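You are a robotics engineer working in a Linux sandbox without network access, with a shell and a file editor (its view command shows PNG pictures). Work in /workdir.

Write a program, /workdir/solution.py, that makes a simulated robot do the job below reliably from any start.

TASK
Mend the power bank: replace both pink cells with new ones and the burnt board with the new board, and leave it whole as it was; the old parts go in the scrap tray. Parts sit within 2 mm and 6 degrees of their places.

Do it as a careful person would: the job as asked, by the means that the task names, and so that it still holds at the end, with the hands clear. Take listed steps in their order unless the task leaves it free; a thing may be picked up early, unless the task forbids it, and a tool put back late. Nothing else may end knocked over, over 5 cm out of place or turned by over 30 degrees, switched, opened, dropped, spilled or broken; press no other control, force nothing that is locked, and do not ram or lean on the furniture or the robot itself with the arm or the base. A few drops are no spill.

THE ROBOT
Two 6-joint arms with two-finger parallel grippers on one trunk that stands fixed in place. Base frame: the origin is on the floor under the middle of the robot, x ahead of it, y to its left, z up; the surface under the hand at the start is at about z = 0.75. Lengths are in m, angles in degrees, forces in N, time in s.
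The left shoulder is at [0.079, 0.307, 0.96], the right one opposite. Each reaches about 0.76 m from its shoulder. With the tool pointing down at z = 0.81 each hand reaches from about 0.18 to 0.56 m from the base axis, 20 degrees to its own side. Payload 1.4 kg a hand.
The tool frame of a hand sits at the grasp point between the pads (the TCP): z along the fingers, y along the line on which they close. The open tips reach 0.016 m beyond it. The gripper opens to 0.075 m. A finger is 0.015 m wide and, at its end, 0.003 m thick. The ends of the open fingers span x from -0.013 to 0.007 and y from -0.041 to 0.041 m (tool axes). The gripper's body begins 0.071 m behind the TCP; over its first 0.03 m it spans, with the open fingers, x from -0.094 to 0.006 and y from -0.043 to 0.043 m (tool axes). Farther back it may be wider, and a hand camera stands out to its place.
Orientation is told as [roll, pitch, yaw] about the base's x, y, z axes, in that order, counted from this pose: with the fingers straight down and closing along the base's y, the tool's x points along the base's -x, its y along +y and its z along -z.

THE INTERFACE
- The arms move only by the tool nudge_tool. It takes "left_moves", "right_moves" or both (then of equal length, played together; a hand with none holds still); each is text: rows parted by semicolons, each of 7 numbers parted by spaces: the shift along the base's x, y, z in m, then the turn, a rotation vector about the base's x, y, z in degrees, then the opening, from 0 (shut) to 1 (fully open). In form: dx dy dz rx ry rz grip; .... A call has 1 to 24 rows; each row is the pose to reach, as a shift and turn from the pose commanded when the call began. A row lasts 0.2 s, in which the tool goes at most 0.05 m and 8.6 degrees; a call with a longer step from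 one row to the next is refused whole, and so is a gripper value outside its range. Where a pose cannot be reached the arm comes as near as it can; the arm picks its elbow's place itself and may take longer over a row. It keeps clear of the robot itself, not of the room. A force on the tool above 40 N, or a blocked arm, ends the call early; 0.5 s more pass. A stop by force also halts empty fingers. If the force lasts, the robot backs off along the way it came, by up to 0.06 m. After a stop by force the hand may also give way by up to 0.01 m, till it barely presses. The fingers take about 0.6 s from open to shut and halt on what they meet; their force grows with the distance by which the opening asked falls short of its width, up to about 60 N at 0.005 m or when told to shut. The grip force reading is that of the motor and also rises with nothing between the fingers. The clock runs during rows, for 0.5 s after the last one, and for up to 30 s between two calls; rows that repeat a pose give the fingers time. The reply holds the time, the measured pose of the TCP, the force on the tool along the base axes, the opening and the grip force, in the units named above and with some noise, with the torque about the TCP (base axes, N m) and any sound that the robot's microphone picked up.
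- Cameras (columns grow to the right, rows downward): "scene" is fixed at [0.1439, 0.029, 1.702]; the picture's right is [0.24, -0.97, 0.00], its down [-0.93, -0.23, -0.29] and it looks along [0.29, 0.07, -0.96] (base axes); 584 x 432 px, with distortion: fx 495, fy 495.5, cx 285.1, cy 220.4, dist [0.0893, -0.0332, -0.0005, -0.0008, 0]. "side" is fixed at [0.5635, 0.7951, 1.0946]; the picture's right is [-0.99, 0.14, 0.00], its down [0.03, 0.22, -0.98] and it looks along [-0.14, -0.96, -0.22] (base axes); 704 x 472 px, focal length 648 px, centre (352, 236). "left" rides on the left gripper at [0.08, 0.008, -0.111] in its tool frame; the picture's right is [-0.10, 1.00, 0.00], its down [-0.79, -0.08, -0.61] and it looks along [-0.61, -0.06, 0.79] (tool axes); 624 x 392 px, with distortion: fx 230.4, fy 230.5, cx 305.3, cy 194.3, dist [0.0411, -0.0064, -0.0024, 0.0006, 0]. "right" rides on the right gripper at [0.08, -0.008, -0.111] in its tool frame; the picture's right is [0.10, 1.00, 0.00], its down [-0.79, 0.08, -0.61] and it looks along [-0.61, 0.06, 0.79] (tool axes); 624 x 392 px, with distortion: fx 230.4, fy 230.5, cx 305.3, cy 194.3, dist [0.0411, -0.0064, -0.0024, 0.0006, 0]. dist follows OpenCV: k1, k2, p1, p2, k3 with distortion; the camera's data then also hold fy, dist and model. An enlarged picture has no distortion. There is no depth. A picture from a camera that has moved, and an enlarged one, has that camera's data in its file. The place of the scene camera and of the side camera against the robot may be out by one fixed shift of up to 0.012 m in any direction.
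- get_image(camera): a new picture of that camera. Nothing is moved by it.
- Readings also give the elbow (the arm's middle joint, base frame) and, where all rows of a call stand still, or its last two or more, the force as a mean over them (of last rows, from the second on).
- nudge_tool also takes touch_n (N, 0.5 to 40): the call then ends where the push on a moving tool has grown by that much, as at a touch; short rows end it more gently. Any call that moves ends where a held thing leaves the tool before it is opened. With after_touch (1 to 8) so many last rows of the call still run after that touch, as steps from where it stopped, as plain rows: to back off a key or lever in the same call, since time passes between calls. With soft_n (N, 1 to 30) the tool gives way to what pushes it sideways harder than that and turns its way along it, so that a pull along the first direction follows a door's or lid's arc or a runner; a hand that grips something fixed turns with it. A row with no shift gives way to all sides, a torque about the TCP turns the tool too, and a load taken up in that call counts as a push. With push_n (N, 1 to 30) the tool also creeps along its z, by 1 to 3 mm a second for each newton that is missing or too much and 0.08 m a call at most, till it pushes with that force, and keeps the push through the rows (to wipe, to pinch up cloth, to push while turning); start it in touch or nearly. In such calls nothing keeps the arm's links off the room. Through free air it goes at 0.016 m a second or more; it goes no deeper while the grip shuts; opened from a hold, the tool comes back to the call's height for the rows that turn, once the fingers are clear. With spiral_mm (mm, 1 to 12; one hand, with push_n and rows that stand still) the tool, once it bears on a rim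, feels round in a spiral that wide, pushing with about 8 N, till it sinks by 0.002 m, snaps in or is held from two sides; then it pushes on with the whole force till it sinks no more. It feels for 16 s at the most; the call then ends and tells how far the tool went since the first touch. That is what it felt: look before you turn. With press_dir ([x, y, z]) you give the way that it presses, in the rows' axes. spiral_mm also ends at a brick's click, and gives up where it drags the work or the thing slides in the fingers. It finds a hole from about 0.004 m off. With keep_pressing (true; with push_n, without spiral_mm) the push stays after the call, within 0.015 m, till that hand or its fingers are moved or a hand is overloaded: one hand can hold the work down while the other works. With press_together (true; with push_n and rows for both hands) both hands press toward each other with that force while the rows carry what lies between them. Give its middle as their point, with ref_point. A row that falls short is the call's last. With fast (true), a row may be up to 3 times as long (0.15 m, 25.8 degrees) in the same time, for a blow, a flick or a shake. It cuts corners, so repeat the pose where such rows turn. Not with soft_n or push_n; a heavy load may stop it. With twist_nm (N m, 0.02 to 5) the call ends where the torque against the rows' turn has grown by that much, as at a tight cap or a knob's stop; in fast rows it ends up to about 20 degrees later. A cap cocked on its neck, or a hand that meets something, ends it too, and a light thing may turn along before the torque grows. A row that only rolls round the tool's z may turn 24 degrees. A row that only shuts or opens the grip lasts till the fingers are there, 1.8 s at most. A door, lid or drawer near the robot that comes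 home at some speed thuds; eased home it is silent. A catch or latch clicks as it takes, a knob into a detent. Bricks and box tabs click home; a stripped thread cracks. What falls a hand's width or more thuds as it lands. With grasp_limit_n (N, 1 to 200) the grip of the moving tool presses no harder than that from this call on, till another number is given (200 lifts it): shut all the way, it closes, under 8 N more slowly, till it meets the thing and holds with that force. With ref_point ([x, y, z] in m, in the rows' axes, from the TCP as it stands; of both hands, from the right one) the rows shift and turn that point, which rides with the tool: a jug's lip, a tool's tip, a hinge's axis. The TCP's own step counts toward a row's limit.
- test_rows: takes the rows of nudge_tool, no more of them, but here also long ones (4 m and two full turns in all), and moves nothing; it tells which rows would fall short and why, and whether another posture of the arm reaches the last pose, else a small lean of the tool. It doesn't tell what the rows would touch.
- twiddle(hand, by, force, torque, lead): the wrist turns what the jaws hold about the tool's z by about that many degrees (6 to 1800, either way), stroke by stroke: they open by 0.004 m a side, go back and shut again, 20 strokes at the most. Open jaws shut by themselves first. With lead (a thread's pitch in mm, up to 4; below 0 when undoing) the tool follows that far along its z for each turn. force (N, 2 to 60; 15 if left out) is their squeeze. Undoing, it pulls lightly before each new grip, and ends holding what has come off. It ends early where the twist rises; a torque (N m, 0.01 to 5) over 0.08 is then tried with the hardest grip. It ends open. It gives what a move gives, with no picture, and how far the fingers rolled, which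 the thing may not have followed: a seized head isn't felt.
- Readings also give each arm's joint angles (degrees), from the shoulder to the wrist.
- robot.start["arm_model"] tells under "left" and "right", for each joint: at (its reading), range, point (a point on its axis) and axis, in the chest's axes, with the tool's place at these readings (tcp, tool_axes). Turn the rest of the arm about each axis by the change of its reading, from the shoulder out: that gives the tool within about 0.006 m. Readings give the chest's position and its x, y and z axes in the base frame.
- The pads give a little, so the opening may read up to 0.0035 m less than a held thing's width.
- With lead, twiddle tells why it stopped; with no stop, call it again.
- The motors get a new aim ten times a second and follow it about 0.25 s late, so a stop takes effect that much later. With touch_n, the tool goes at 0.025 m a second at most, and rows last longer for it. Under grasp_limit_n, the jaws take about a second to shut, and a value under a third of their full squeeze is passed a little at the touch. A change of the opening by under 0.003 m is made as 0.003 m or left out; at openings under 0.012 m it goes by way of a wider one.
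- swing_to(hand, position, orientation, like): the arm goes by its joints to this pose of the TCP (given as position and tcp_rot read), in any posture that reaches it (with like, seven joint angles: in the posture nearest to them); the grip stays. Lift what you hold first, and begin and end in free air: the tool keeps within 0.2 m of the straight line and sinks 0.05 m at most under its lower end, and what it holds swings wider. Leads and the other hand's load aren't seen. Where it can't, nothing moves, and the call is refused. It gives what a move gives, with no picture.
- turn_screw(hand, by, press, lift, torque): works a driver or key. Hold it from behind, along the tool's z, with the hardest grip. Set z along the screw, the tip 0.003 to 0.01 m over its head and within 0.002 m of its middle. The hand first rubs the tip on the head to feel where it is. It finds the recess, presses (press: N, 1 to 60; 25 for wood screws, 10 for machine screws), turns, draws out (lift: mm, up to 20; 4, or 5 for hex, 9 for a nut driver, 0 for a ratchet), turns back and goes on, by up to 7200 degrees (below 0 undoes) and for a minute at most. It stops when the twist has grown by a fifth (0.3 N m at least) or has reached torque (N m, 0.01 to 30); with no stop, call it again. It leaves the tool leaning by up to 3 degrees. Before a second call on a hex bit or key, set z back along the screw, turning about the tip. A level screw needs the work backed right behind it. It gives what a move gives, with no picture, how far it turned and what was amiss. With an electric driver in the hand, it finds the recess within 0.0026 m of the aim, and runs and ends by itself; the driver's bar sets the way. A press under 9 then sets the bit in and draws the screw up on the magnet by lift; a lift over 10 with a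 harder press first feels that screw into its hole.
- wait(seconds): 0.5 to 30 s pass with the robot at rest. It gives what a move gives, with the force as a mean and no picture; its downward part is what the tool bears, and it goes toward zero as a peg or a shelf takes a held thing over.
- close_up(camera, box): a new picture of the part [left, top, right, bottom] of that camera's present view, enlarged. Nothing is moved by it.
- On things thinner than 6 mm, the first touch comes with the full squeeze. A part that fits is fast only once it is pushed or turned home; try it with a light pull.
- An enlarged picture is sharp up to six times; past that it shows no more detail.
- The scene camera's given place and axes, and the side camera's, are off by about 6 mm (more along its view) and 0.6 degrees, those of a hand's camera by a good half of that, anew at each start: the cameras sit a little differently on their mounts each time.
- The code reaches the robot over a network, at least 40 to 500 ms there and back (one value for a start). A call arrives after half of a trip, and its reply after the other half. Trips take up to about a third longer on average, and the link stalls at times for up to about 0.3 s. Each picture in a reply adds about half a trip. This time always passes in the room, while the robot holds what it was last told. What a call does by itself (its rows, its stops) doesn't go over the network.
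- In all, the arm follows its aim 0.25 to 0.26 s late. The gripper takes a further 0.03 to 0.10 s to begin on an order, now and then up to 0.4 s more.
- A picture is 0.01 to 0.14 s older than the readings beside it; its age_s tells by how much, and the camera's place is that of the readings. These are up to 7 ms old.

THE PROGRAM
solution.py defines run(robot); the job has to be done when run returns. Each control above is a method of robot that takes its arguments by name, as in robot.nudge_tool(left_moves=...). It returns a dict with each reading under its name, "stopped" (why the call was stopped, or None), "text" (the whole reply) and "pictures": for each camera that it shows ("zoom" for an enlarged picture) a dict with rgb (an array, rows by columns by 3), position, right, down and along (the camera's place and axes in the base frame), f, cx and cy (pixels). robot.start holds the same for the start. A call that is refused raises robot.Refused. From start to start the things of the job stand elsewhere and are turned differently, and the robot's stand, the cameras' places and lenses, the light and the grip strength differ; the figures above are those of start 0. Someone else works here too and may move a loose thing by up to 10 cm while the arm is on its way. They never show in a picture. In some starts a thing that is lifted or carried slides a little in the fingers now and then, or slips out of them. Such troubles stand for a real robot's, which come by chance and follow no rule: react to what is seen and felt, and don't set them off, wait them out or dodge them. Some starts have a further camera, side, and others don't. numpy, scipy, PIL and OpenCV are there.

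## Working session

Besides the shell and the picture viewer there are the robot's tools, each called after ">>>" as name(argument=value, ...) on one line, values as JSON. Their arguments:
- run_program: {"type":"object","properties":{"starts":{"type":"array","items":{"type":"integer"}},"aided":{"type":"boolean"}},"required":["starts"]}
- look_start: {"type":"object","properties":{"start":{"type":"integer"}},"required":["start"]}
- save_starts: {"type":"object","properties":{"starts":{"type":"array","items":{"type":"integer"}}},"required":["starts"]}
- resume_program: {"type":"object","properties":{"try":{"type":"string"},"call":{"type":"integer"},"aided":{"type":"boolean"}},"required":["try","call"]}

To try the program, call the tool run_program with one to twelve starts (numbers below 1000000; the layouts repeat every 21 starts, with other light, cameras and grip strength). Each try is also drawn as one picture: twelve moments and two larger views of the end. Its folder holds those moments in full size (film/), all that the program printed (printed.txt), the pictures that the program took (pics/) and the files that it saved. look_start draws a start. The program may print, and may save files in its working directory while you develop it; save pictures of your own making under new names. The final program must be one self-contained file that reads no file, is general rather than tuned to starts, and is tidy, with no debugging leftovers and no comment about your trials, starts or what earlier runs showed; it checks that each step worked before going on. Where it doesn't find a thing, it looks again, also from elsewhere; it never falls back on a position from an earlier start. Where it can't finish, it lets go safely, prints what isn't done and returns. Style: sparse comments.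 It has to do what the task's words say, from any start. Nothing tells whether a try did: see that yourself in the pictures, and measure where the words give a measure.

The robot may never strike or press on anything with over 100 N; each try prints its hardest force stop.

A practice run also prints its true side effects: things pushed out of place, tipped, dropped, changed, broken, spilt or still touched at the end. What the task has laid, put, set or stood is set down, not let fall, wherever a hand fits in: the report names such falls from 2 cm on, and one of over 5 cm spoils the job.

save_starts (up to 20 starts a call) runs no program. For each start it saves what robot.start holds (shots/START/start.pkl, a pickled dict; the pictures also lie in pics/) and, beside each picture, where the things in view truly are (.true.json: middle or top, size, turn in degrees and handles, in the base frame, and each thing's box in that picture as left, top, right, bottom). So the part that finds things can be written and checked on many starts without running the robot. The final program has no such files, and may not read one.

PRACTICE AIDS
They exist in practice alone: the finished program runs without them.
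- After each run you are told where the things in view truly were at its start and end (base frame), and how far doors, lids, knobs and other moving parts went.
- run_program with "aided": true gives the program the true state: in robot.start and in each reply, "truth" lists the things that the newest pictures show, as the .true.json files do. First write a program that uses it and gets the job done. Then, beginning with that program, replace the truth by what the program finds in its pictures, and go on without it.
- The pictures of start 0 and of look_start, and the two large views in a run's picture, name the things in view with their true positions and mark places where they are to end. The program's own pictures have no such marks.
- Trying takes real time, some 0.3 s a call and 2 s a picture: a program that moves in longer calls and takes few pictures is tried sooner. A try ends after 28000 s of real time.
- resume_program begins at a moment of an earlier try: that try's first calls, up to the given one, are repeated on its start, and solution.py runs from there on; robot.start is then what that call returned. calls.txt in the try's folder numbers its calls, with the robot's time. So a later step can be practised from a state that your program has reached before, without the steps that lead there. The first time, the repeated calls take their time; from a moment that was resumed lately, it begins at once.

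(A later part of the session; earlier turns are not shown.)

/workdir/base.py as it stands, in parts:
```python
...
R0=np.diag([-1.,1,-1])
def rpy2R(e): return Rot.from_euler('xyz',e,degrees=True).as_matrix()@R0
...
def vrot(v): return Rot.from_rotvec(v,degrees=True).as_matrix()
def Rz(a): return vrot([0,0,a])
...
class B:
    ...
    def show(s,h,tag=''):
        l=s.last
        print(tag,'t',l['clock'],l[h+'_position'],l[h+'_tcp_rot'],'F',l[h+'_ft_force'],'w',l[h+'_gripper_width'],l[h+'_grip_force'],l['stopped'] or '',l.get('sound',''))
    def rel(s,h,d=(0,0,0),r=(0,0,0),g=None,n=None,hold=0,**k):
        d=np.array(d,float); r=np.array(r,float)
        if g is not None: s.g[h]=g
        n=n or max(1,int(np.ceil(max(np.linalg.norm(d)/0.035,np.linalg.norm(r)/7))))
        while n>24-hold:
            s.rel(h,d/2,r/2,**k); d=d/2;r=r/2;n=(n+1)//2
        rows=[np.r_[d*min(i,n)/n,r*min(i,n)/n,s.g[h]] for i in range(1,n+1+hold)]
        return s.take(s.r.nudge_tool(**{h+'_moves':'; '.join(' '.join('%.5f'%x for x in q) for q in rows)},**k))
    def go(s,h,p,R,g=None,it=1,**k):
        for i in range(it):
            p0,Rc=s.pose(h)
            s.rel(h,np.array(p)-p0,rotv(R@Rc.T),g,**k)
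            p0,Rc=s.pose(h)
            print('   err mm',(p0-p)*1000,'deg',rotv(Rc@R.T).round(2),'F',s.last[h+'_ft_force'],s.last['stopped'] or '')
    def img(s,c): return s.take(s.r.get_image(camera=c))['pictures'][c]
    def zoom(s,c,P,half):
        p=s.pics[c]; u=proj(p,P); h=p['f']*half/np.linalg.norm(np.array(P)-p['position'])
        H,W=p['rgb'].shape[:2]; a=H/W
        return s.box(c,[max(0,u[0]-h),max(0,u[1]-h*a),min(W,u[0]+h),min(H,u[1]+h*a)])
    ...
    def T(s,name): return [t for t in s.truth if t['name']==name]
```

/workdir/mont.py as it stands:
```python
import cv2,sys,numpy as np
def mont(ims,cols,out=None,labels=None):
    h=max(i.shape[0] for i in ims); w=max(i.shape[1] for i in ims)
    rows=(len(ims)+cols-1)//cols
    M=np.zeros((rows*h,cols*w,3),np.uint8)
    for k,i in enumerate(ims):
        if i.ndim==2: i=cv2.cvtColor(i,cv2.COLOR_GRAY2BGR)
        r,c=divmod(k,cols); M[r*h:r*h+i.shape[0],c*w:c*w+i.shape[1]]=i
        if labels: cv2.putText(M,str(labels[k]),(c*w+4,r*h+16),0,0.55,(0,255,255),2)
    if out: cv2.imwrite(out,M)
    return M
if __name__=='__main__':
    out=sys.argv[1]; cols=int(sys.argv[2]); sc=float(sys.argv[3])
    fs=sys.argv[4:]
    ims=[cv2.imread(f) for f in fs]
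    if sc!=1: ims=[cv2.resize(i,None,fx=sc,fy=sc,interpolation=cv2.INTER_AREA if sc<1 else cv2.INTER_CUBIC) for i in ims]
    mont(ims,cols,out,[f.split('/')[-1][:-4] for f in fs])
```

View /workdir/v/a.png

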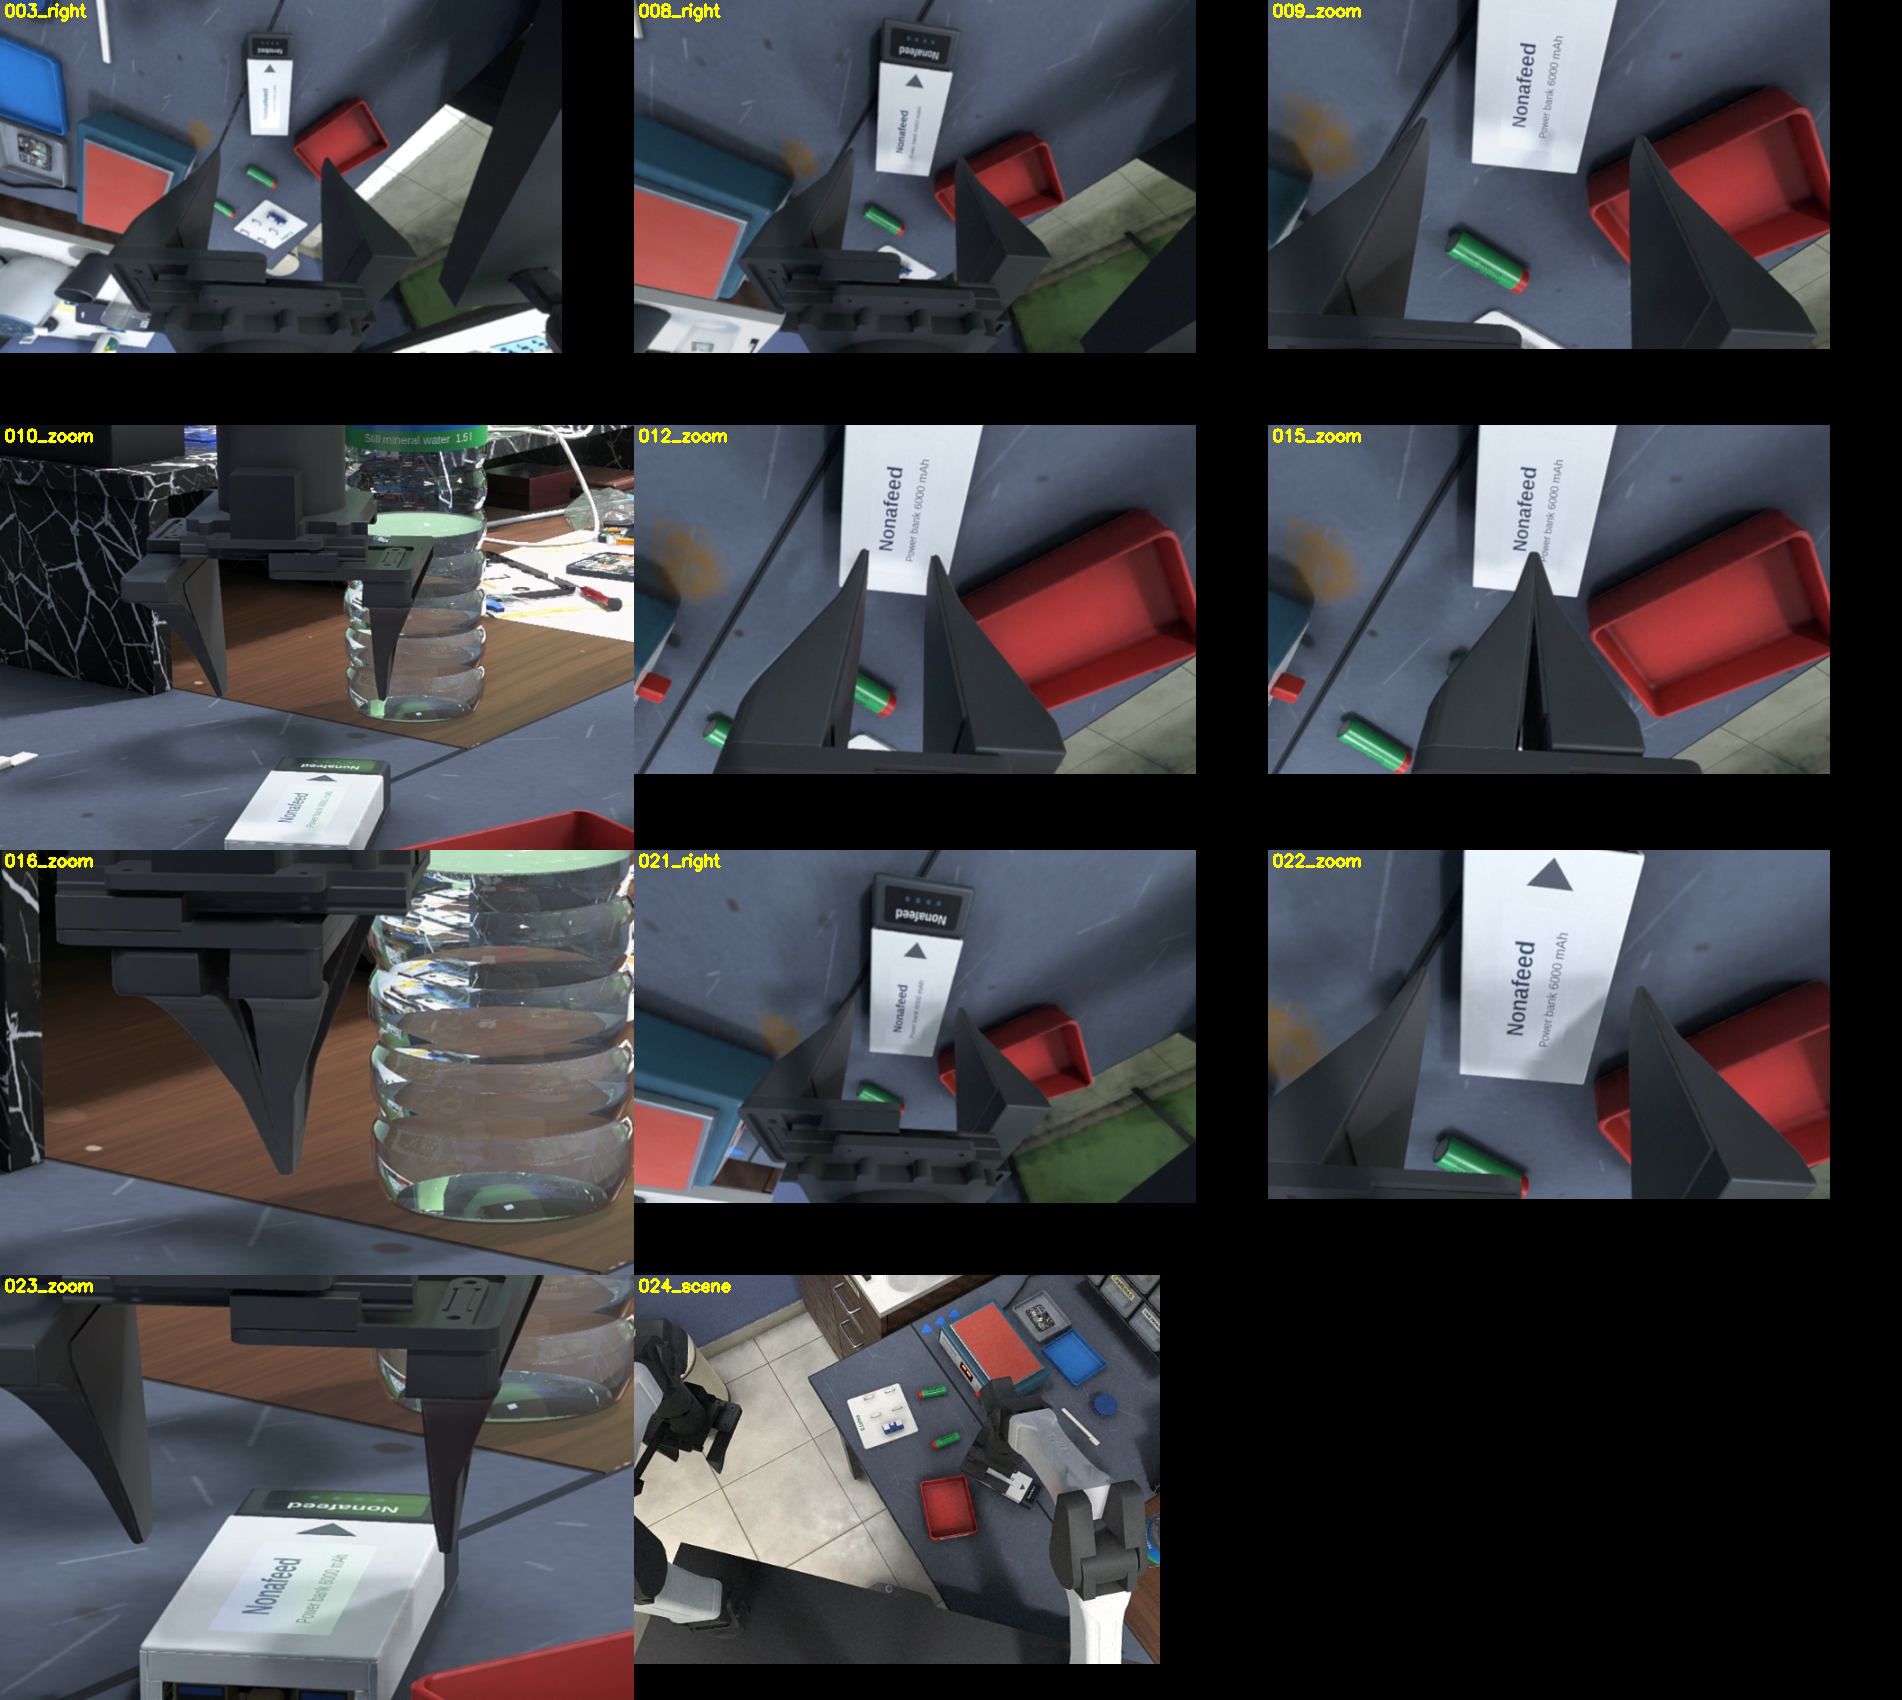

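```bash
cd /workdir; cat > e.py <<'EOF'
def run(robot):
    b=B(robot); h='right'
    print(list(robot.start.keys()))
    b.rel(h,g=1); b.img(h)
    lid=b.T('white power bank lid')[0]; c=np.array(lid['centre'])
    R=Rz(lid['yaw']+180)@R0
    b.go(h,c+[0,0,0.011],R,it=2)
    b.zoom('side',c+[0,0,0.01],0.06) if 'side' in b.pics else (b.img('side'),b.zoom('side',c+[0,0,0.01],0.06))
    b.rel(h,g=0,hold=2,grasp_limit_n=20); b.show(h)
    b.zoom('side',c+[0,0,0.01],0.06)
    for i in range(5):
        b.rel(h,[0,0,0.005],hold=1); b.show(h)
        print([ (t['name'],t['centre'],t['tilt']) for t in b.truth if 'power' in t['name']])
    b.zoom('side',c+[0,0,0.01],0.06)
    b.rel(h,[0,0,0.04],hold=1); b.show(h)
    b.zoom('side',c+[0,0,0.03],0.08)
    b.img(h)
    print([ t for t in b.truth if 'power' in t['name'] or 'cell' in t['name']])
EOF
cat base.py e.py > solution.py
```

```text
(no output)
```

>>> resume_program(try="003_start0", call=22, aided=true)

```text
start 0: the program ran to its end; ended at 28 s after 17 calls; force stops 0; side effects: pb lid is still touched; picture: runs/004_start0/film.png
truly, at the start (base frame, m): power bank case middle [0.455, -0.157, 0.763], turned -107.0 degrees; new board middle [0.521, 0.118, 0.766], turned -146.0 degrees; new green cell middle [0.629, 0.052, 0.759], turned 116.0 degrees; new green cell middle [0.519, -0.003, 0.759], turned 127.0 degrees; white power bank lid middle [0.46, -0.144, 0.768], turned -107.0 degrees; burnt board middle [0.471, -0.108, 0.763], turned -107.0 degrees; scrap tray top [0.368, -0.04, 0.754], turned -66.0 degrees; large water bottle middle [0.366, -0.395, 0.907], turned -95.0 degrees; red scrap tray middle [0.368, -0.04, 0.765], turned -66.0 degrees; clear swing hood middle [0.474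, -0.575, 0.943], turned to -0.0 degrees (shut 0.0, open 72.0); white glue spreader middle [0.629, -0.29, 0.753], turned -127.0 degrees; blue swing-hood box middle [0.482, -0.583, 0.912], turned -135.0 degrees; tall black gift box lid middle [0.563, -0.543, 0.946], turned -135.0 degrees; tall black gift box middle [0.563, -0.543, 0.92], turned -135.0 degrees; warmer switch middle [0.637, -0.051, 0.783], slid to -0.0 (shut 0.0, open 0.016); white spares tray middle [0.547, 0.15, 0.756], turned -146.0 degrees
truly, at the end (base frame, m): power bank case middle [0.456, -0.157, 0.821], turned -107.0 degrees; new board middle [0.521, 0.118, 0.766], turned -146.0 degrees; new green cell middle [0.629, 0.052, 0.759], turned 116.0 degrees; new green cell middle [0.519, -0.003, 0.759], turned 127.0 degrees; white power bank lid middle [0.46, -0.144, 0.825], turned -107.0 degrees; burnt board middle [0.471, -0.108, 0.82], turned -107.0 degrees; scrap tray top [0.368, -0.04, 0.754], turned -66.0 degrees; red scrap tray middle [0.368, -0.04, 0.765], turned -66.0 degrees; warmer switch middle [0.637, -0.051, 0.783], slid to -0.0 (shut 0.0, open 0.016); white glue spreader middle [0.629, -0.29, 0.753], turned -127.0 degrees; large water bottle middle [0.366, -0.395, 0.907], turned -95.0 degrees; screen warmer middle [0.742, -0.063, 0.785], turned -135.0 degrees; glue tin lid middle [0.686, -0.332, 0.767], turned -135.0 degrees; frame glue tin middle [0.686, -0.332, 0.759], turned -135.0 degrees; white spares tray middle [0.547, 0.15, 0.756], turned -146.0 degrees; blue parts tray middle [0.796, -0.251, 0.758], turned -131.0 degrees
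truly, parts that move: clear swing hood turns from 0 (shut) to 72 (open) degrees: -0 at the start, -0 to -0 on the way, -0 at the end; warmer switch slides from 0 (shut) to 16 (open) mm: -0 at the start, -0 to -0 on the way, -0 at the end
['stopped', 'text', 'clock', 'left_position', 'left_tcp_rot', 'left_ft_force', 'left_moment', 'left_gripper_width', 'left_grip_force', 'left_joint angles', 'left_elbow', 'right_position', 'right_tcp_rot', 'right_ft_force', 'right_moment', 'right_gripper_width', 'right_grip_force', 'right_joint angles', 'right_elbow', 'chest position', 'chest axes', 'taken', 'truth', 'pictures', 'arm_model']
   err mm [2.  0.3 1. ] deg [ 0.07 -0.12 -0.2 ] F [2.4, 2.2, 0.8] 
   err mm [-0.6 -1.  -1.5] deg [-0.16  0.15 -0.2 ] F [5.0, 2.2, -2.1] 
 t 21.1 [0.4579, -0.1447, 0.7758] [0.2, 0.3, 72.9] F [-0.4, -0.1, 0.1] w 0.058 16.7  
 t 22.3 [0.457, -0.1447, 0.7763] [0.4, 0.4, 72.9] F [-0.4, -0.2, -0.8] w 0.058 16.5  
[('power bank case', [0.456, -0.157, 0.764], 0), ('white power bank lid', [0.46, -0.144, 0.768], 0)]
 t 23.3 [0.4551, -0.1457, 0.7778] [0.7, 0.8, 72.9] F [0.8, -0.3, -1.4] w 0.058 17.1  
[('power bank case', [0.454, -0.158, 0.765], 1), ('white power bank lid', [0.458, -0.145, 0.769], 1)]
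 t 24.3 [0.4552, -0.1455, 0.7822] [0.9, 0.9, 73.0] F [-0.2, 0.1, -2.5] w 0.058 16.5  
[('power bank case', [0.454, -0.158, 0.769], 1), ('white power bank lid', [0.458, -0.145, 0.774], 1)]
 t 25.3 [0.4555, -0.1455, 0.787] [0.8, 0.9, 73.0] F [-0.3, -0.9, -3.5] w 0.058 16.3  
[('power bank case', [0.454, -0.158, 0.774], 1), ('white power bank lid', [0.458, -0.145, 0.779], 1)]
 t 26.3 [0.4553, -0.1456, 0.7925] [0.8, 0.8, 72.9] F [-1.9, -0.9, -3.0] w 0.058 17.3  
[('power bank case', [0.454, -0.158, 0.78], 1), ('white power bank lid', [0.458, -0.145, 0.784], 1)]
 t 27.7 [0.4573, -0.1452, 0.8342] [0.7, 0.7, 72.9] F [5.1, 3.2, -2.3] w 0.058 16.8  
[{'name': 'power bank case', 'centre': [0.456, -0.157, 0.821], 'size': [0.132, 0.058, 0.027], 'yaw': -107.0, 'tilt': 1, 'foot_top_z': [0.806, 0.835]}, {'name': 'new green cell', 'centre': [0.629, 0.052, 0.759], 'size': [0.065, 0.018, 0.018], 'yaw': 116.0, 'tilt': 0, 'foot_top_z': [0.75, 0.768]}, {'name': 'new green cell', 'centre': [0.519, -0.003, 0.759], 'size': [0.065, 0.018, 0.018], 'yaw': 127.0, 'tilt': 0, 'foot_top_z': [0.75, 0.768]}, {'name': 'white power bank lid', 'centre': [0.46, -0.144, 0.825], 'size': [0.104, 0.058, 0.018], 'yaw': -107.0, 'tilt': 1, 'foot_top_z': [0.816, 0.835]}]
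```

```bash
cd /workdir; ls runs/004_start0/pics | grep png | tr '\n' ' '; python3 mont.py v/a.png 2 1 $(ls runs/004_start0/pics/*zoom.png | tail -4)
```

```text
025_scene.png 027_right.png 030_side.png 031_zoom.png 034_zoom.png 041_zoom.png 043_zoom.png 044_right.png 
```

View /workdir/v/a.png

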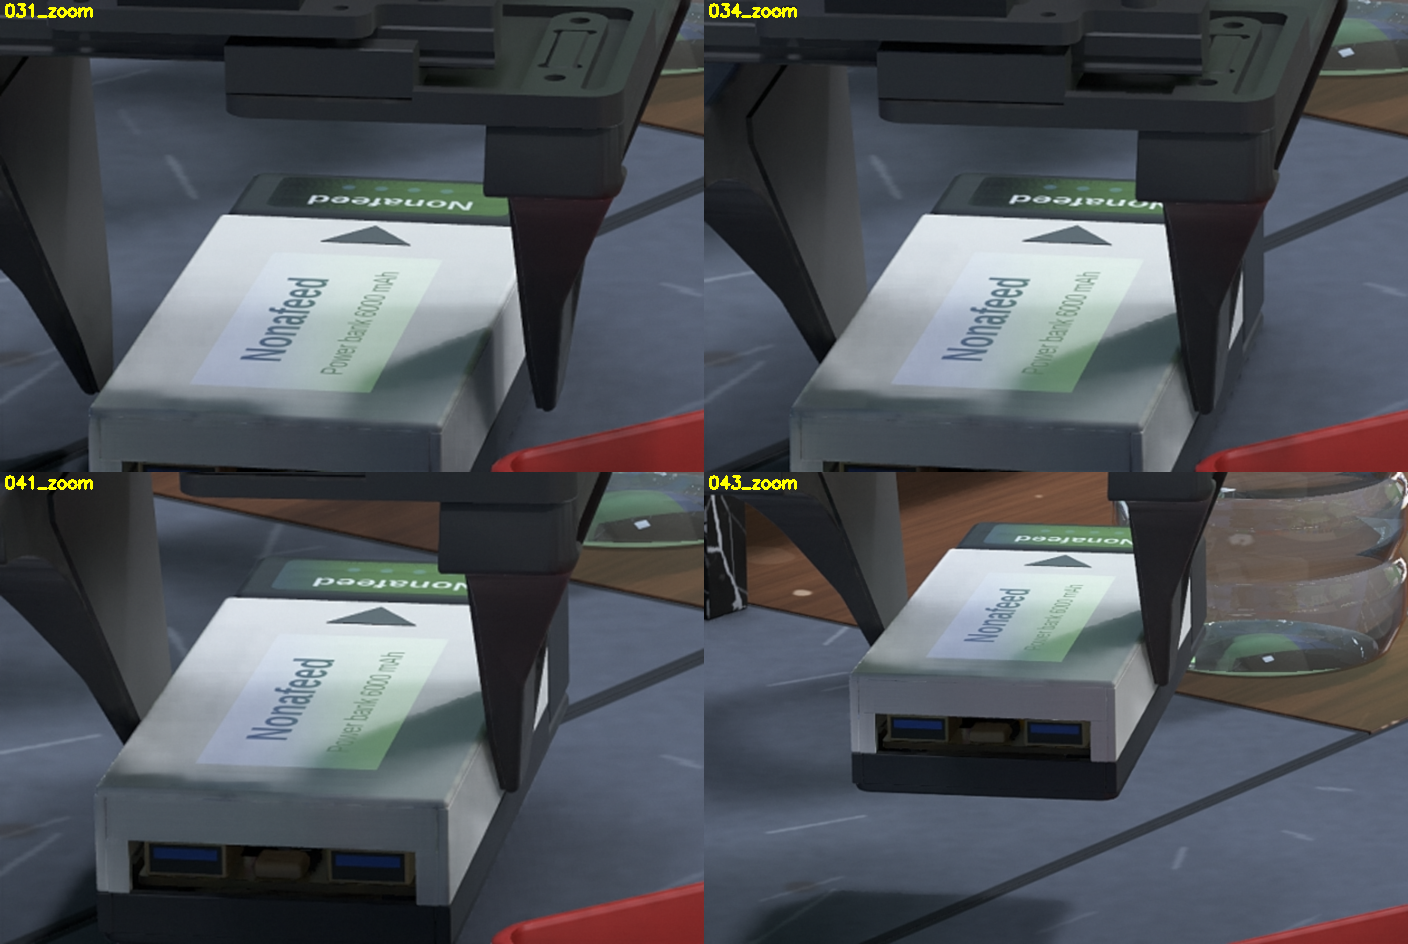

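```bash
cd /workdir; cat > t1.py <<'EOF'
from base import *
for s in (0,3,9,17):
  d=pickle.load(open(f'shots/{s}/start.pkl','rb'))
  for h in('left','right'):
    m=d['arm_model'][h]; P=np.array(m['point']); A=np.array(m['axis']); tcp=np.array(m['tcp']); R=np.array(m['tool_axes']).T
    # wrist point
    t=np.linalg.lstsq(np.c_[A[5],-A[6]],P[6]-P[5],rcond=None)[0]; W=P[5]+t[0]*A[5]
    u=np.cross(A[1],[0,0,1]); ang=lambda v:np.degrees(np.arctan2(v[2],v@u))
    at=m['at']
    print(s,h,d['chest position'],P[0],'r0 %.4f L1 %.4f L2 %.4f L3 %.4f'%((P[1]-P[0])@u,np.linalg.norm(P[3]-P[1]),np.linalg.norm(P[4]-P[3]),np.linalg.norm(W-P[4])),'W',R.T@(W-tcp),'lat %.4f'%((W-P[0])@A[1]),
      'a1 %.2f a2 %.2f a3 %.2f'%(ang(P[3]-P[1])+at[1],ang(P[4]-P[3])+at[1]+at[3],ang(W-P[4])+at[1]+at[3]+at[4]),'j6ax %.2f'%(ang(A[5]*np.sign(A[5]@u))+at[1]+at[3]+at[4]),d[h+'_position'],d[h+'_tcp_rot'])
for s in range(20):
  d=pickle.load(open(f'shots/{s}/start.pkl','rb'))
  print(s,d['left_position'],d['right_position'],d['chest position'],[(c,p['rgb'].shape[:2],round(p['f'])) for c,p in d['pictures'].items()],d['pictures']['scene']['position'])
EOF
python3 t1.py
```

```text
0 left [-0.0001, -0.0001, 0.9602] [ 0.06    0.3    -0.0409] r0 0.0200 L1 0.2640 L2 0.2522 L3 0.0740 W [-0.044  -0.0001 -0.1663] lat -0.0000 a1 90.01 a2 103.76 a3 90.02 j6ax 179.99 [0.293, 0.4085, 0.9662] [0.6, 0.4, 0.1]
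0 right [-0.0001, -0.0001, 0.9602] [ 0.06   -0.3    -0.0409] r0 0.0200 L1 0.2640 L2 0.2522 L3 0.0740 W [-0.0441  0.     -0.1663] lat -0.0000 a1 90.00 a2 103.78 a3 90.03 j6ax 180.00 [0.3155, -0.2368, 0.9691] [0.3, 0.0, -0.1]
3 left [-0.0, 0.0001, 0.9598] [ 0.06    0.3    -0.0409] r0 0.0200 L1 0.2640 L2 0.2522 L3 0.0739 W [-0.0439 -0.     -0.1663] lat 0.0000 a1 90.00 a2 103.75 a3 89.98 j6ax 180.00 [0.3136, 0.2372, 0.9683] [-0.6, 0.4, -0.1]
3 right [-0.0, 0.0001, 0.9598] [ 0.06   -0.3    -0.0409] r0 0.0200 L1 0.2640 L2 0.2521 L3 0.0740 W [-0.044  -0.0001 -0.1664] lat -0.0000 a1 89.99 a2 103.78 a3 90.01 j6ax 180.01 [0.2665, -0.0631, 0.9943] [-0.2, -0.2, 0.1]
9 left [0.0001, -0.0, 0.9599] [ 0.06    0.3    -0.0409] r0 0.0199 L1 0.2640 L2 0.2522 L3 0.0740 W [-0.044   0.     -0.1664] lat 0.0000 a1 89.99 a2 103.77 a3 89.99 j6ax 180.01 [0.2692, 0.0451, 0.9692] [0.3, -0.1, -0.3]
9 right [0.0001, -0.0, 0.9599] [ 0.06   -0.3    -0.0409] r0 0.0199 L1 0.2640 L2 0.2522 L3 0.0740 W [-0.044  -0.     -0.1663] lat -0.0000 a1 90.00 a2 103.76 a3 89.99 j6ax 180.00 [0.311, -0.2435, 0.969] [0.2, -0.1, -0.1]
17 left [0.0001, -0.0001, 0.96] [ 0.06    0.3    -0.0409] r0 0.0200 L1 0.2639 L2 0.2522 L3 0.0740 W [-0.044   0.     -0.1664] lat 0.0000 a1 90.00 a2 103.77 a3 90.03 j6ax 180.00 [0.2366, 0.4892, 0.9674] [0.9, 0.1, 0.2]
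17 right [0.0001, -0.0001, 0.96] [ 0.06   -0.3    -0.0409] r0 0.0200 L1 0.2640 L2 0.2523 L3 0.0740 W [-0.044   0.     -0.1663] lat -0.0000 a1 90.01 a2 103.76 a3 89.96 j6ax 180.00 [0.3194, -0.1012, 0.9684] [-0.2, -0.3, 0.2]
0 [0.293, 0.4085, 0.9662] [0.3155, -0.2368, 0.9691] [-0.0001, -0.0001, 0.9602] [('scene', (432, 584), 495), ('right', (392, 624), 230), ('left', (392, 624), 230), ('side', (472, 704), 648)] [0.1439 0.029  1.702 ]
1 [0.2988, 0.1523, 1.0137] [0.2604, -0.0846, 1.003] [0.0002, 0.0001, 0.9601] [('scene', (432, 584), 423), ('right', (392, 624), 230), ('left', (392, 624), 230), ('side', (472, 704), 643)] [0.4317 0.1599 1.7299]
2 [0.2584, 0.0889, 1.0226] [0.3015, -0.142, 0.9683] [-0.0001, -0.0001, 0.96] [('scene', (432, 584), 561), ('right', (392, 624), 230), ('left', (392, 624), 230), ('side', (472, 704), 624)] [ 0.5544 -0.1586  1.5983]
3 [0.3136, 0.2372, 0.9683] [0.2665, -0.0631, 0.9943] [-0.0, 0.0001, 0.9598] [('scene', (432, 584), 583), ('right', (392, 624), 230), ('left', (392, 624), 230), ('side', (472, 704), 633)] [0.0505 0.0245 1.6684]
4 [0.3051, 0.1367, 1.0201] [0.2575, -0.0949, 1.0225] [-0.0001, 0.0, 0.96] [('scene', (432, 584), 583), ('right', (392, 624), 230), ('left', (392, 624), 230), ('side', (472, 704), 639)] [0.5045 0.1469 1.77  ]
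5 [0.2866, 0.4278, 0.9688] [0.3335, -0.2113, 0.9928] [0.0001, -0.0, 0.9601] [('scene', (432, 584), 571), ('right', (392, 624), 230), ('left', (392, 624), 230), ('side', (472, 704), 614)] [ 0.097  -0.1014  1.6567]
6 [0.2882, 0.4185, 0.9665] [0.2801, -0.182, 1.0054] [-0.0, 0.0, 0.9601] [('scene', (432, 584), 505), ('right', (392, 624), 230), ('left', (392, 624), 230), ('side', (472, 704), 648)] [0.2968 0.0133 1.732 ]
7 [0.3227, 0.0858, 0.9695] [0.3101, -0.2447, 0.9691] [-0.0001, 0.0001, 0.9601] [('scene', (432, 584), 502), ('right', (392, 624), 230), ('left', (392, 624), 230), ('side', (472, 704), 628)] [0.1561 0.0061 1.6611]
8 [0.266, 0.0605, 0.9734] [0.2879, -0.1689, 1.0213] [-0.0002, 0.0, 0.96] [('scene', (432, 584), 548), ('right', (392, 624), 230), ('left', (392, 624), 230), ('side', (472, 704), 648)] [0.4748 0.2927 1.7032]
9 [0.2692, 0.0451, 0.9692] [0.311, -0.2435, 0.969] [0.0001, -0.0, 0.9599] [('scene', (432, 584), 583), ('right', (392, 624), 230), ('left', (392, 624), 230), ('side', (472, 704), 648)] [0.5289 0.0403 1.6306]
10 [0.2716, 0.4475, 1.0161] [0.2981, -0.1502, 0.9686] [0.0, -0.0, 0.9601] [('scene', (432, 584), 583), ('right', (392, 624), 230), ('left', (392, 624), 230), ('side', (472, 704), 648)] [0.3756 0.066  1.7938]
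11 [0.301, 0.142, 0.969] [0.2535, -0.0989, 1.0239] [0.0, -0.0001, 0.96] [('scene', (432, 584), 583), ('right', (392, 624), 230), ('left', (392, 624), 230), ('side', (472, 704), 648)] [0.5199 0.1365 2.0762]
12 [0.2666, 0.063, 0.9696] [0.3213, -0.2297, 0.993] [-0.0, -0.0, 0.9596] [('scene', (432, 584), 473), ('right', (392, 624), 230), ('left', (392, 624), 230), ('side', (472, 704), 648)] [ 0.5301 -0.0134  1.6983]
13 [0.2853, 0.4272, 0.9674] [0.338, -0.2036, 0.9685] [-0.0, 0.0001, 0.96] [('scene', (432, 584), 560), ('right', (392, 624), 230), ('left', (392, 624), 230), ('side', (472, 704), 579)] [0.4826 0.0601 1.7167]
14 [0.2726, 0.0184, 0.9703] [0.3208, -0.3243, 1.0118] [0.0, 0.0, 0.9599] [('scene', (432, 584), 583), ('right', (392, 624), 230), ('left', (392, 624), 230), ('side', (472, 704), 648)] [ 0.2155 -0.2831  1.6553]
15 [0.2966, 0.1532, 1.0293] [0.2945, -0.155, 0.9688] [0.0001, 0.0, 0.9601] [('scene', (432, 584), 583), ('right', (392, 624), 230), ('left', (392, 624), 230), ('side', (472, 704), 626)] [0.684  0.2543 1.9413]
16 [0.2714, 0.034, 0.9699] [0.3141, -0.2393, 1.0011] [0.0, 0.0, 0.96] [('scene', (432, 584), 583), ('right', (392, 624), 230), ('left', (392, 624), 230), ('side', (472, 704), 638)] [ 0.3296 -0.0486  1.6788]
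17 [0.2366, 0.4892, 0.9674] [0.3194, -0.1012, 0.9684] [0.0001, -0.0001, 0.96] [('scene', (432, 584), 541), ('right', (392, 624), 230), ('left', (392, 624), 230), ('side', (472, 704), 648)] [0.1495 0.164  1.7834]
18 [0.3142, 0.1088, 0.969] [0.3049, -0.137, 0.9971] [-0.0, -0.0, 0.9602] [('scene', (432, 584), 583), ('right', (392, 624), 230), ('left', (392, 624), 230), ('side', (472, 704), 648)] [ 0.6045 -0.1707  1.9888]
19 [0.2735, 0.0054, 0.9903] [0.2941, -0.2634, 1.0103] [-0.0, 0.0001, 0.9598] [('scene', (432, 584), 583), ('right', (392, 624), 230), ('left', (392, 624), 230), ('side', (472, 704), 587)] [0.5964 0.0892 2.0126]
```

```bash
cd /workdir; cat >> base.py <<'EOF'
LIM=np.array([[-148,173],[-88,118],[2,175],[-88,88],[2,178],[-118,118]],float)
def ik(h,p,R):
    sg=1 if h=='left' else -1
    W=np.asarray(p)+R@[-0.044,0,-0.1663]-[0.06,0.3*sg,0.96]
    psi=np.degrees(np.arctan2(W[1],W[0]))
    a,b_,c=Rot.from_matrix(Rz(-psi)@R@R0).as_euler('YXZ',degrees=True)
    r=np.hypot(W[0],W[1])-0.02+0.074*np.sin(np.radians(a)); z=W[2]+0.074*np.cos(np.radians(a))
    d=np.hypot(r,z); L1,L2=0.264,0.2522
    cs=(d*d-L1*L1-L2*L2)/(2*L1*L2)
    e=np.degrees(np.arccos(np.clip(cs,-1,1)))
    a1=np.degrees(np.arctan2(z,r)+np.arctan2(L2*np.sin(np.radians(e)),L1+L2*np.cos(np.radians(e))))
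    q1=90-a1; q3=13.77+e
    q=np.array([-sg*psi,q1,q3,180+a-q1-q3,90+sg*b_,sg*c])
    return q,L1+L2-d
EOF
cat > t1.py <<'EOF'
from base import *
d=pickle.load(open(f'shots/0/start.pkl','rb'))
for h in('left','right'):
    print(ik(h,d[h+'_position'],rpy2R(d[h+'_tcp_rot'])),d[h+'_joint angles'])
print(ik('right',[0.4479, -0.154, 0.9679],rpy2R([-0.4, -0.5, 67.2])))
C=np.array([.412,-.057,.75]); Rc=Rz(-92)
print(ik('left',C+Rc@[-0.02,0,0.03],Rz(-92)@R0))
for t in (0,30,45,60):
    print(t,ik('right',C+Rc@[0.052,0,0.03],Rz(-2)@vrot([t,0,0])@R0),ik('right',C+Rc@[0.052,0,0.03],Rc@vrot([0,t,0])@R0),ik('right',C+Rc@[0.052,0,0.03],Rc@vrot([0,t,0])@Rz(180)@R0))
EOF
python3 t1.py
```

```text
(array([-21.0109,   5.7653, 101.7525,  72.6416,  90.7032, -20.912 ]), np.float64(0.14473177077051735)) [-21.0, 5.7, 0.0, 101.8, 72.6, 90.7, -20.9]
(array([11.7421,  7.3833, 99.2079, 73.3472, 89.7064, 11.8422]), np.float64(0.13686845594436392)) [11.7, 7.3, 0.0, 99.3, 73.4, 89.7, 11.7]
(array([ 24.7196,  41.9377,  49.8901,  87.5334,  89.9573, -42.4784]), np.float64(0.0254183983441007))
(array([ 47.3326,  69.8325,  40.9336,  69.2339,  90.    , -44.6674]), np.float64(0.014427591530304373))
0 (array([25.6764, 47.4675, 84.2422, 48.2903, 90.    , 27.6764]), np.float64(0.0945224334903082)) (array([ 22.8697,  36.509 , 104.294 ,  39.197 ,  90.    , 114.8697]), np.float64(0.15276766228492605)) (array([ 33.7492,  44.6278,  89.5326,  45.8397,  90.    , -54.2508]), np.float64(0.1087068962741351))
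30 (array([ 15.2129,  42.1302, 100.6721,  27.5022,  61.4708,  19.6834]), np.float64(0.14137036039250622)) (array([ 11.415 ,  37.6915, 116.2008,  18.4786,  60.8985, 105.3979]), np.float64(0.192724474546342)) (array([ 22.726 ,  33.7926, 109.7807,  22.8501,  62.9892, -61.9987]), np.float64(0.17071920043944994))
45 (array([ 10.4551,  44.1487, 104.9978,  18.6827,  46.333 ,  17.3467]), np.float64(0.1550249268975432)) (array([  7.0094,  43.2196, 118.0904,   9.79  ,  45.7026, 102.6383]), np.float64(0.19939699560425483)) (array([ 16.7681,  33.2807, 116.5338,  12.3505,  47.9708, -64.3329]), np.float64(0.19389395789646074))
60 (array([  6.6784,  48.7602, 107.2133,   9.38  ,  31.1174,  16.9759]), np.float64(0.16221844427527266)) (array([  4.1706,  50.9554, 117.7796,   0.7187,  30.5701, 102.2013]), np.float64(0.1982934420162486)) (array([ 11.2941,  36.1799, 121.2264,   0.877 ,  32.5611, -64.7063]), np.float64(0.210659405249643))
```

```bash
cd /workdir; cat > e.py <<'EOF'
def tr(b): print('    ',[ (t['name'][:14],t['centre'],t['yaw'],t['tilt']) for t in b.truth if 'power' in t['name'] or 'pink' in t['name'] or 'burnt' in t['name']])
def run(robot):
    b=B(robot)
    cs=b.T('power bank case')[0]; C=np.array(cs['centre']); C[2]=.75; Rc=Rz(cs['yaw'])
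    RL=Rc@vrot([0,-10,0])@R0; RR=Rc@Rz(90)@vrot([50,0,0])@R0
    b.go('left',C+Rc@[-0.03,0,0.1],RL,it=1)
    b.go('right',C+Rc@[0.08,0,0.1],RR,g=0,it=1)
    tip=C+Rc@[0.054,0,0.027]
    b.go('right',tip-RR[:,2]*0.016+[0,0,0.012],RR,it=2)
    b.go('left',C+Rc@[-0.02,0,0.06],RL,it=2)
    b.zoom('side',C+[0,0,0.1],0.2)
    b.img('left');b.img('right')
    b.rel('right',[0,0,-0.02],touch_n=4); b.show('right')
    b.rel('right',n=5,push_n=20,press_dir=[0,0,-1],keep_pressing=True); b.show('right'); print(b.last['text'].split('right_elbow')[1][:400]); tr(b)
    b.go('left',C+Rc@[-0.02,0,0.029],RL,it=2)
    b.rel('left',g=0,hold=2,grasp_limit_n=40); b.show('left');tr(b)
    b.zoom('side',C+[0,0,0.02],0.1)
    for i in range(8):
        b.rel('left',[0,0,0.004],hold=1); b.show('left'); tr(b)
    b.zoom('side',C+[0,0,0.02],0.1)
    b.img('left');b.img('right')
EOF
cat base.py e.py > solution.py
```

```text
(no output)
```

>>> run_program(starts=[9], aided=true)

```text
start 9: the program ran to its end; ended at 25 s after 26 calls; force stops 0; side effects: pb case is still touched; pb lid is still touched; picture: runs/005_start9/film.png
truly, at the start (base frame, m): power bank case middle [0.412, -0.057, 0.763], turned -92.0 degrees; new board middle [0.439, 0.094, 0.766], turned -70.0 degrees; new green cell middle [0.559, -0.13, 0.759], turned 34.0 degrees; new green cell middle [0.282, 0.107, 0.759], turned -116.0 degrees; white power bank lid middle [0.412, -0.043, 0.768], turned -92.0 degrees; burnt board middle [0.413, -0.006, 0.763], turned -92.0 degrees; scrap tray top [0.405, -0.215, 0.754], turned -90.0 degrees; red scrap tray middle [0.405, -0.215, 0.765], turned -90.0 degrees; white spares tray middle [0.414, 0.128, 0.756], turned -70.0 degrees; large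 water bottle middle [0.638, -0.371, 0.907], turned -50.0 degrees; blue bottle cap middle [0.638, -0.371, 1.061], turned -50.0 degrees; warmer switch middle [0.587, 0.064, 0.783], slid to -0.0 (shut 0.0, open 0.016)
truly, at the end (base frame, m): power bank case middle [0.408, -0.048, 0.768], turned -90.0 degrees; new board middle [0.439, 0.094, 0.766], turned -70.0 degrees; new green cell middle [0.559, -0.13, 0.759], turned 34.0 degrees; new green cell middle [0.282, 0.107, 0.759], turned -116.0 degrees; white power bank lid middle [0.409, -0.034, 0.774], turned -90.0 degrees; burnt board middle [0.409, 0.003, 0.771], turned -90.0 degrees; scrap tray top [0.405, -0.215, 0.754], turned -90.0 degrees; red scrap tray middle [0.405, -0.215, 0.765], turned -90.0 degrees; white spares tray middle [0.414, 0.128, 0.756], turned -70.0 degrees; warmer switch middle [0.587, 0.064, 0.783], slid to -0.0 (shut 0.0, open 0.016); screen warmer middle [0.67, 0.13, 0.785], turned -90.0 degrees; large water bottle middle [0.638, -0.371, 0.907], turned -50.0 degrees; blue bottle cap middle [0.638, -0.371, 1.061], turned -50.0 degrees
truly, parts that move: warmer switch slides from 0 (shut) to 16 (open) mm: -0 at the start, -0 to -0 on the way, -0 at the end
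-92.0, 0), ('burnt board', [0.413, -0.006, 0.763], -92.0, 0)]
   err mm [ 0.202  -0.4878  1.8   ] deg [-0.21 -0.29  0.15] F [-2.3, 2.9, 1.4] 
   err mm [ 0.302   1.1122 -0.3   ] deg [-0.1   0.1   0.18] F [-7.7, 6.8, 1.5] 
 t 16.2 [0.4149, -0.0379, 0.7781] [0.4, -10.1, -92.1] F [1.0, 1.1, -0.5] w 0.0576 39.2  
     [('power bank cas', [0.412, -0.053, 0.763], -91.0, 0), ('white power ba', [0.412, -0.039, 0.768], -91.0, 0), ('burnt board', [0.412, -0.002, 0.763], -91.0, 0)]
 t 17.4 [0.415, -0.0377, 0.7782] [0.4, -10.1, -92.1] F [1.4, -1.3, -0.9] w 0.0576 39.0  
     [('power bank cas', [0.412, -0.053, 0.763], -91.0, 0), ('white power ba', [0.412, -0.039, 0.768], -91.0, 0), ('burnt board', [0.413, -0.002, 0.763], -91.0, 0)]
 t 18.4 [0.4146, -0.038, 0.7784] [0.4, -10.0, -92.1] F [-1.1, 1.1, -2.7] w 0.0576 38.9  
     [('power bank cas', [0.412, -0.053, 0.763], -91.0, 0), ('white power ba', [0.412, -0.039, 0.768], -91.0, 0), ('burnt board', [0.412, -0.002, 0.763], -91.0, 0)]
 t 19.4 [0.4147, -0.0376, 0.7787] [0.3, -10.0, -92.1] F [-1.4, 1.1, -3.8] w 0.0576 39.3  
     [('power bank cas', [0.412, -0.053, 0.764], -91.0, 0), ('white power ba', [0.412, -0.039, 0.768], -91.0, 0), ('burnt board', [0.412, -0.002, 0.763], -91.0, 0)]
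 t 20.4 [0.4136, -0.037, 0.7788] [0.0, -9.7, -92.1] F [-5.5, 7.3, -5.8] w 0.0576 39.6  
     [('power bank cas', [0.411, -0.052, 0.764], -91.0, 0), ('white power ba', [0.412, -0.038, 0.769], -91.0, 0), ('burnt board', [0.412, -0.001, 0.764], -91.0, 0)]
 t 21.5 [0.4137, -0.0358, 0.7801] [-0.1, -9.5, -92.0] F [-1.0, 0.4, -5.9] w 0.0576 39.8  
     [('power bank cas', [0.411, -0.051, 0.764], -91.0, 1), ('white power ba', [0.411, -0.037, 0.769], -91.0, 1), ('burnt board', [0.411, 0.0, 0.765], -91.0, 1)]
 t 22.5 [0.4129, -0.0347, 0.7806] [-0.3, -9.2, -91.9] F [-0.4, 0.8, -6.6] w 0.0576 39.1  
     [('power bank cas', [0.41, -0.05, 0.765], -91.0, 1), ('white power ba', [0.41, -0.036, 0.77], -91.0, 1), ('burnt board', [0.411, 0.001, 0.766], -91.0, 1)]
 t 23.5 [0.4121, -0.0334, 0.783] [-0.6, -8.8, -91.9] F [-0.7, 0.2, -7.4] w 0.0576 39.1  
     [('power bank cas', [0.409, -0.048, 0.767], -91.0, 3), ('white power ba', [0.409, -0.035, 0.772], -91.0, 3), ('burnt board', [0.41, 0.003, 0.769], -91.0, 3)]
 t 24.5 [0.4115, -0.0329, 0.7844] [-0.8, -8.6, -91.8] F [-0.6, 0.8, -6.9] w 0.0576 39.4  
     [('power bank cas', [0.408, -0.048, 0.768], -90.0, 4), ('white power ba', [0.409, -0.034, 0.774], -90.0, 4), ('burnt board', [0.409, 0.003, 0.771], -90.0, 4)]
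```

```bash
cd /workdir; head -22 runs/005_start9/printed.txt | cut -c1-300; python3 mont.py v/a.png 3 0.9 $(ls runs/005_start9/pics/*.png | grep -v 000_)
```

```text
   err mm [-1.947  -0.5817  1.    ] deg [ 0.3  -0.11 -0.18] F [-6.6, 6.9, -1.4] 
   err mm [-0.108  -0.0487  1.2   ] deg [-0.4   0.01  0.1 ] F [-5.2, 2.0, 1.4] 
   err mm [ 2.5123 -0.5837  1.3154] deg [ 0.18 -0.61 -0.3 ] F [0.0, -0.1, 2.7] 
   err mm [-0.3877  0.4163 -0.5846] deg [ 0.1  0.1 -0. ] F [0.4, 0.9, 0.3] 
   err mm [4.302  0.4122 2.3   ] deg [-0.21 -0.39 -0.13] F [1.5, -1.6, 1.1] 
   err mm [-1.198   0.2122 -2.5   ] deg [0.1  0.1  0.28] F [2.0, -0.4, -0.3] 
 t 10.8 [0.4084, -0.1236, 0.7962] [50.0, 0.6, -2.1] F [0.5, -0.8, -0.6] w 0.0 38.7 stopped in row 1 (right hand): the force on the tool changed by as much as was asked; the commanded pose now lies on the row's line, as far along as the tool got 
 t 12.4 [0.4108, -0.116, 0.7906] [53.9, 0.2, -1.6] F [-2.3, -1.3, 6.0] w 0.0 38.4  
: [0.2662, -0.274, 1.1461]
right joints allow a turn about the tool's z of: [100.0, -140.0]
chest position: [-0.0, -0.0, 0.9599]
chest axes: [[1.0, 0.0, 0.0001], [0.0, 1.0, 0.0], [-0.0001, 0.0, 1.0]]
     [('power bank cas', [0.412, -0.057, 0.763], -92.0, 0), ('white power ba', [0.412, -0.043, 0.768], -92.0, 0), ('burnt board', [0.413, -0.006, 0.763], -92.0, 0)]
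   err mm [ 0.202  -0.4878  1.8   ] deg [-0.21 -0.29  0.15] F [-2.3, 2.9, 1.4] 
   err mm [ 0.302   1.1122 -0.3   ] deg [-0.1   0.1   0.18] F [-7.7, 6.8, 1.5] 
 t 16.2 [0.4149, -0.0379, 0.7781] [0.4, -10.1, -92.1] F [1.0, 1.1, -0.5] w 0.0576 39.2  
     [('power bank cas', [0.412, -0.053, 0.763], -91.0, 0), ('white power ba', [0.412, -0.039, 0.768], -91.0, 0), ('burnt board', [0.412, -0.002, 0.763], -91.0, 0)]
 t 17.4 [0.415, -0.0377, 0.7782] [0.4, -10.1, -92.1] F [1.4, -1.3, -0.9] w 0.0576 39.0  
     [('power bank cas', [0.412, -0.053, 0.763], -91.0, 0), ('white power ba', [0.412, -0.039, 0.768], -91.0, 0), ('burnt board', [0.413, -0.002, 0.763], -91.0, 0)]
 t 18.4 [0.4146, -0.038, 0.7784] [0.4, -10.0, -92.1] F [-1.1, 1.1, -2.7] w 0.0576 38.9  
     [('power bank cas', [0.412, -0.053, 0.763], -91.0, 0), ('white power ba', [0.412, -0.039, 0.768], -91.0, 0), ('burnt board', [0.412, -0.002, 0.763], -91.0, 0)]
 t 19.4 [0.4147, -0.0376, 0.7787] [0.3, -10.0, -92.1] F [-1.4, 1.1, -3.8] w 0.0576 39.3  
```

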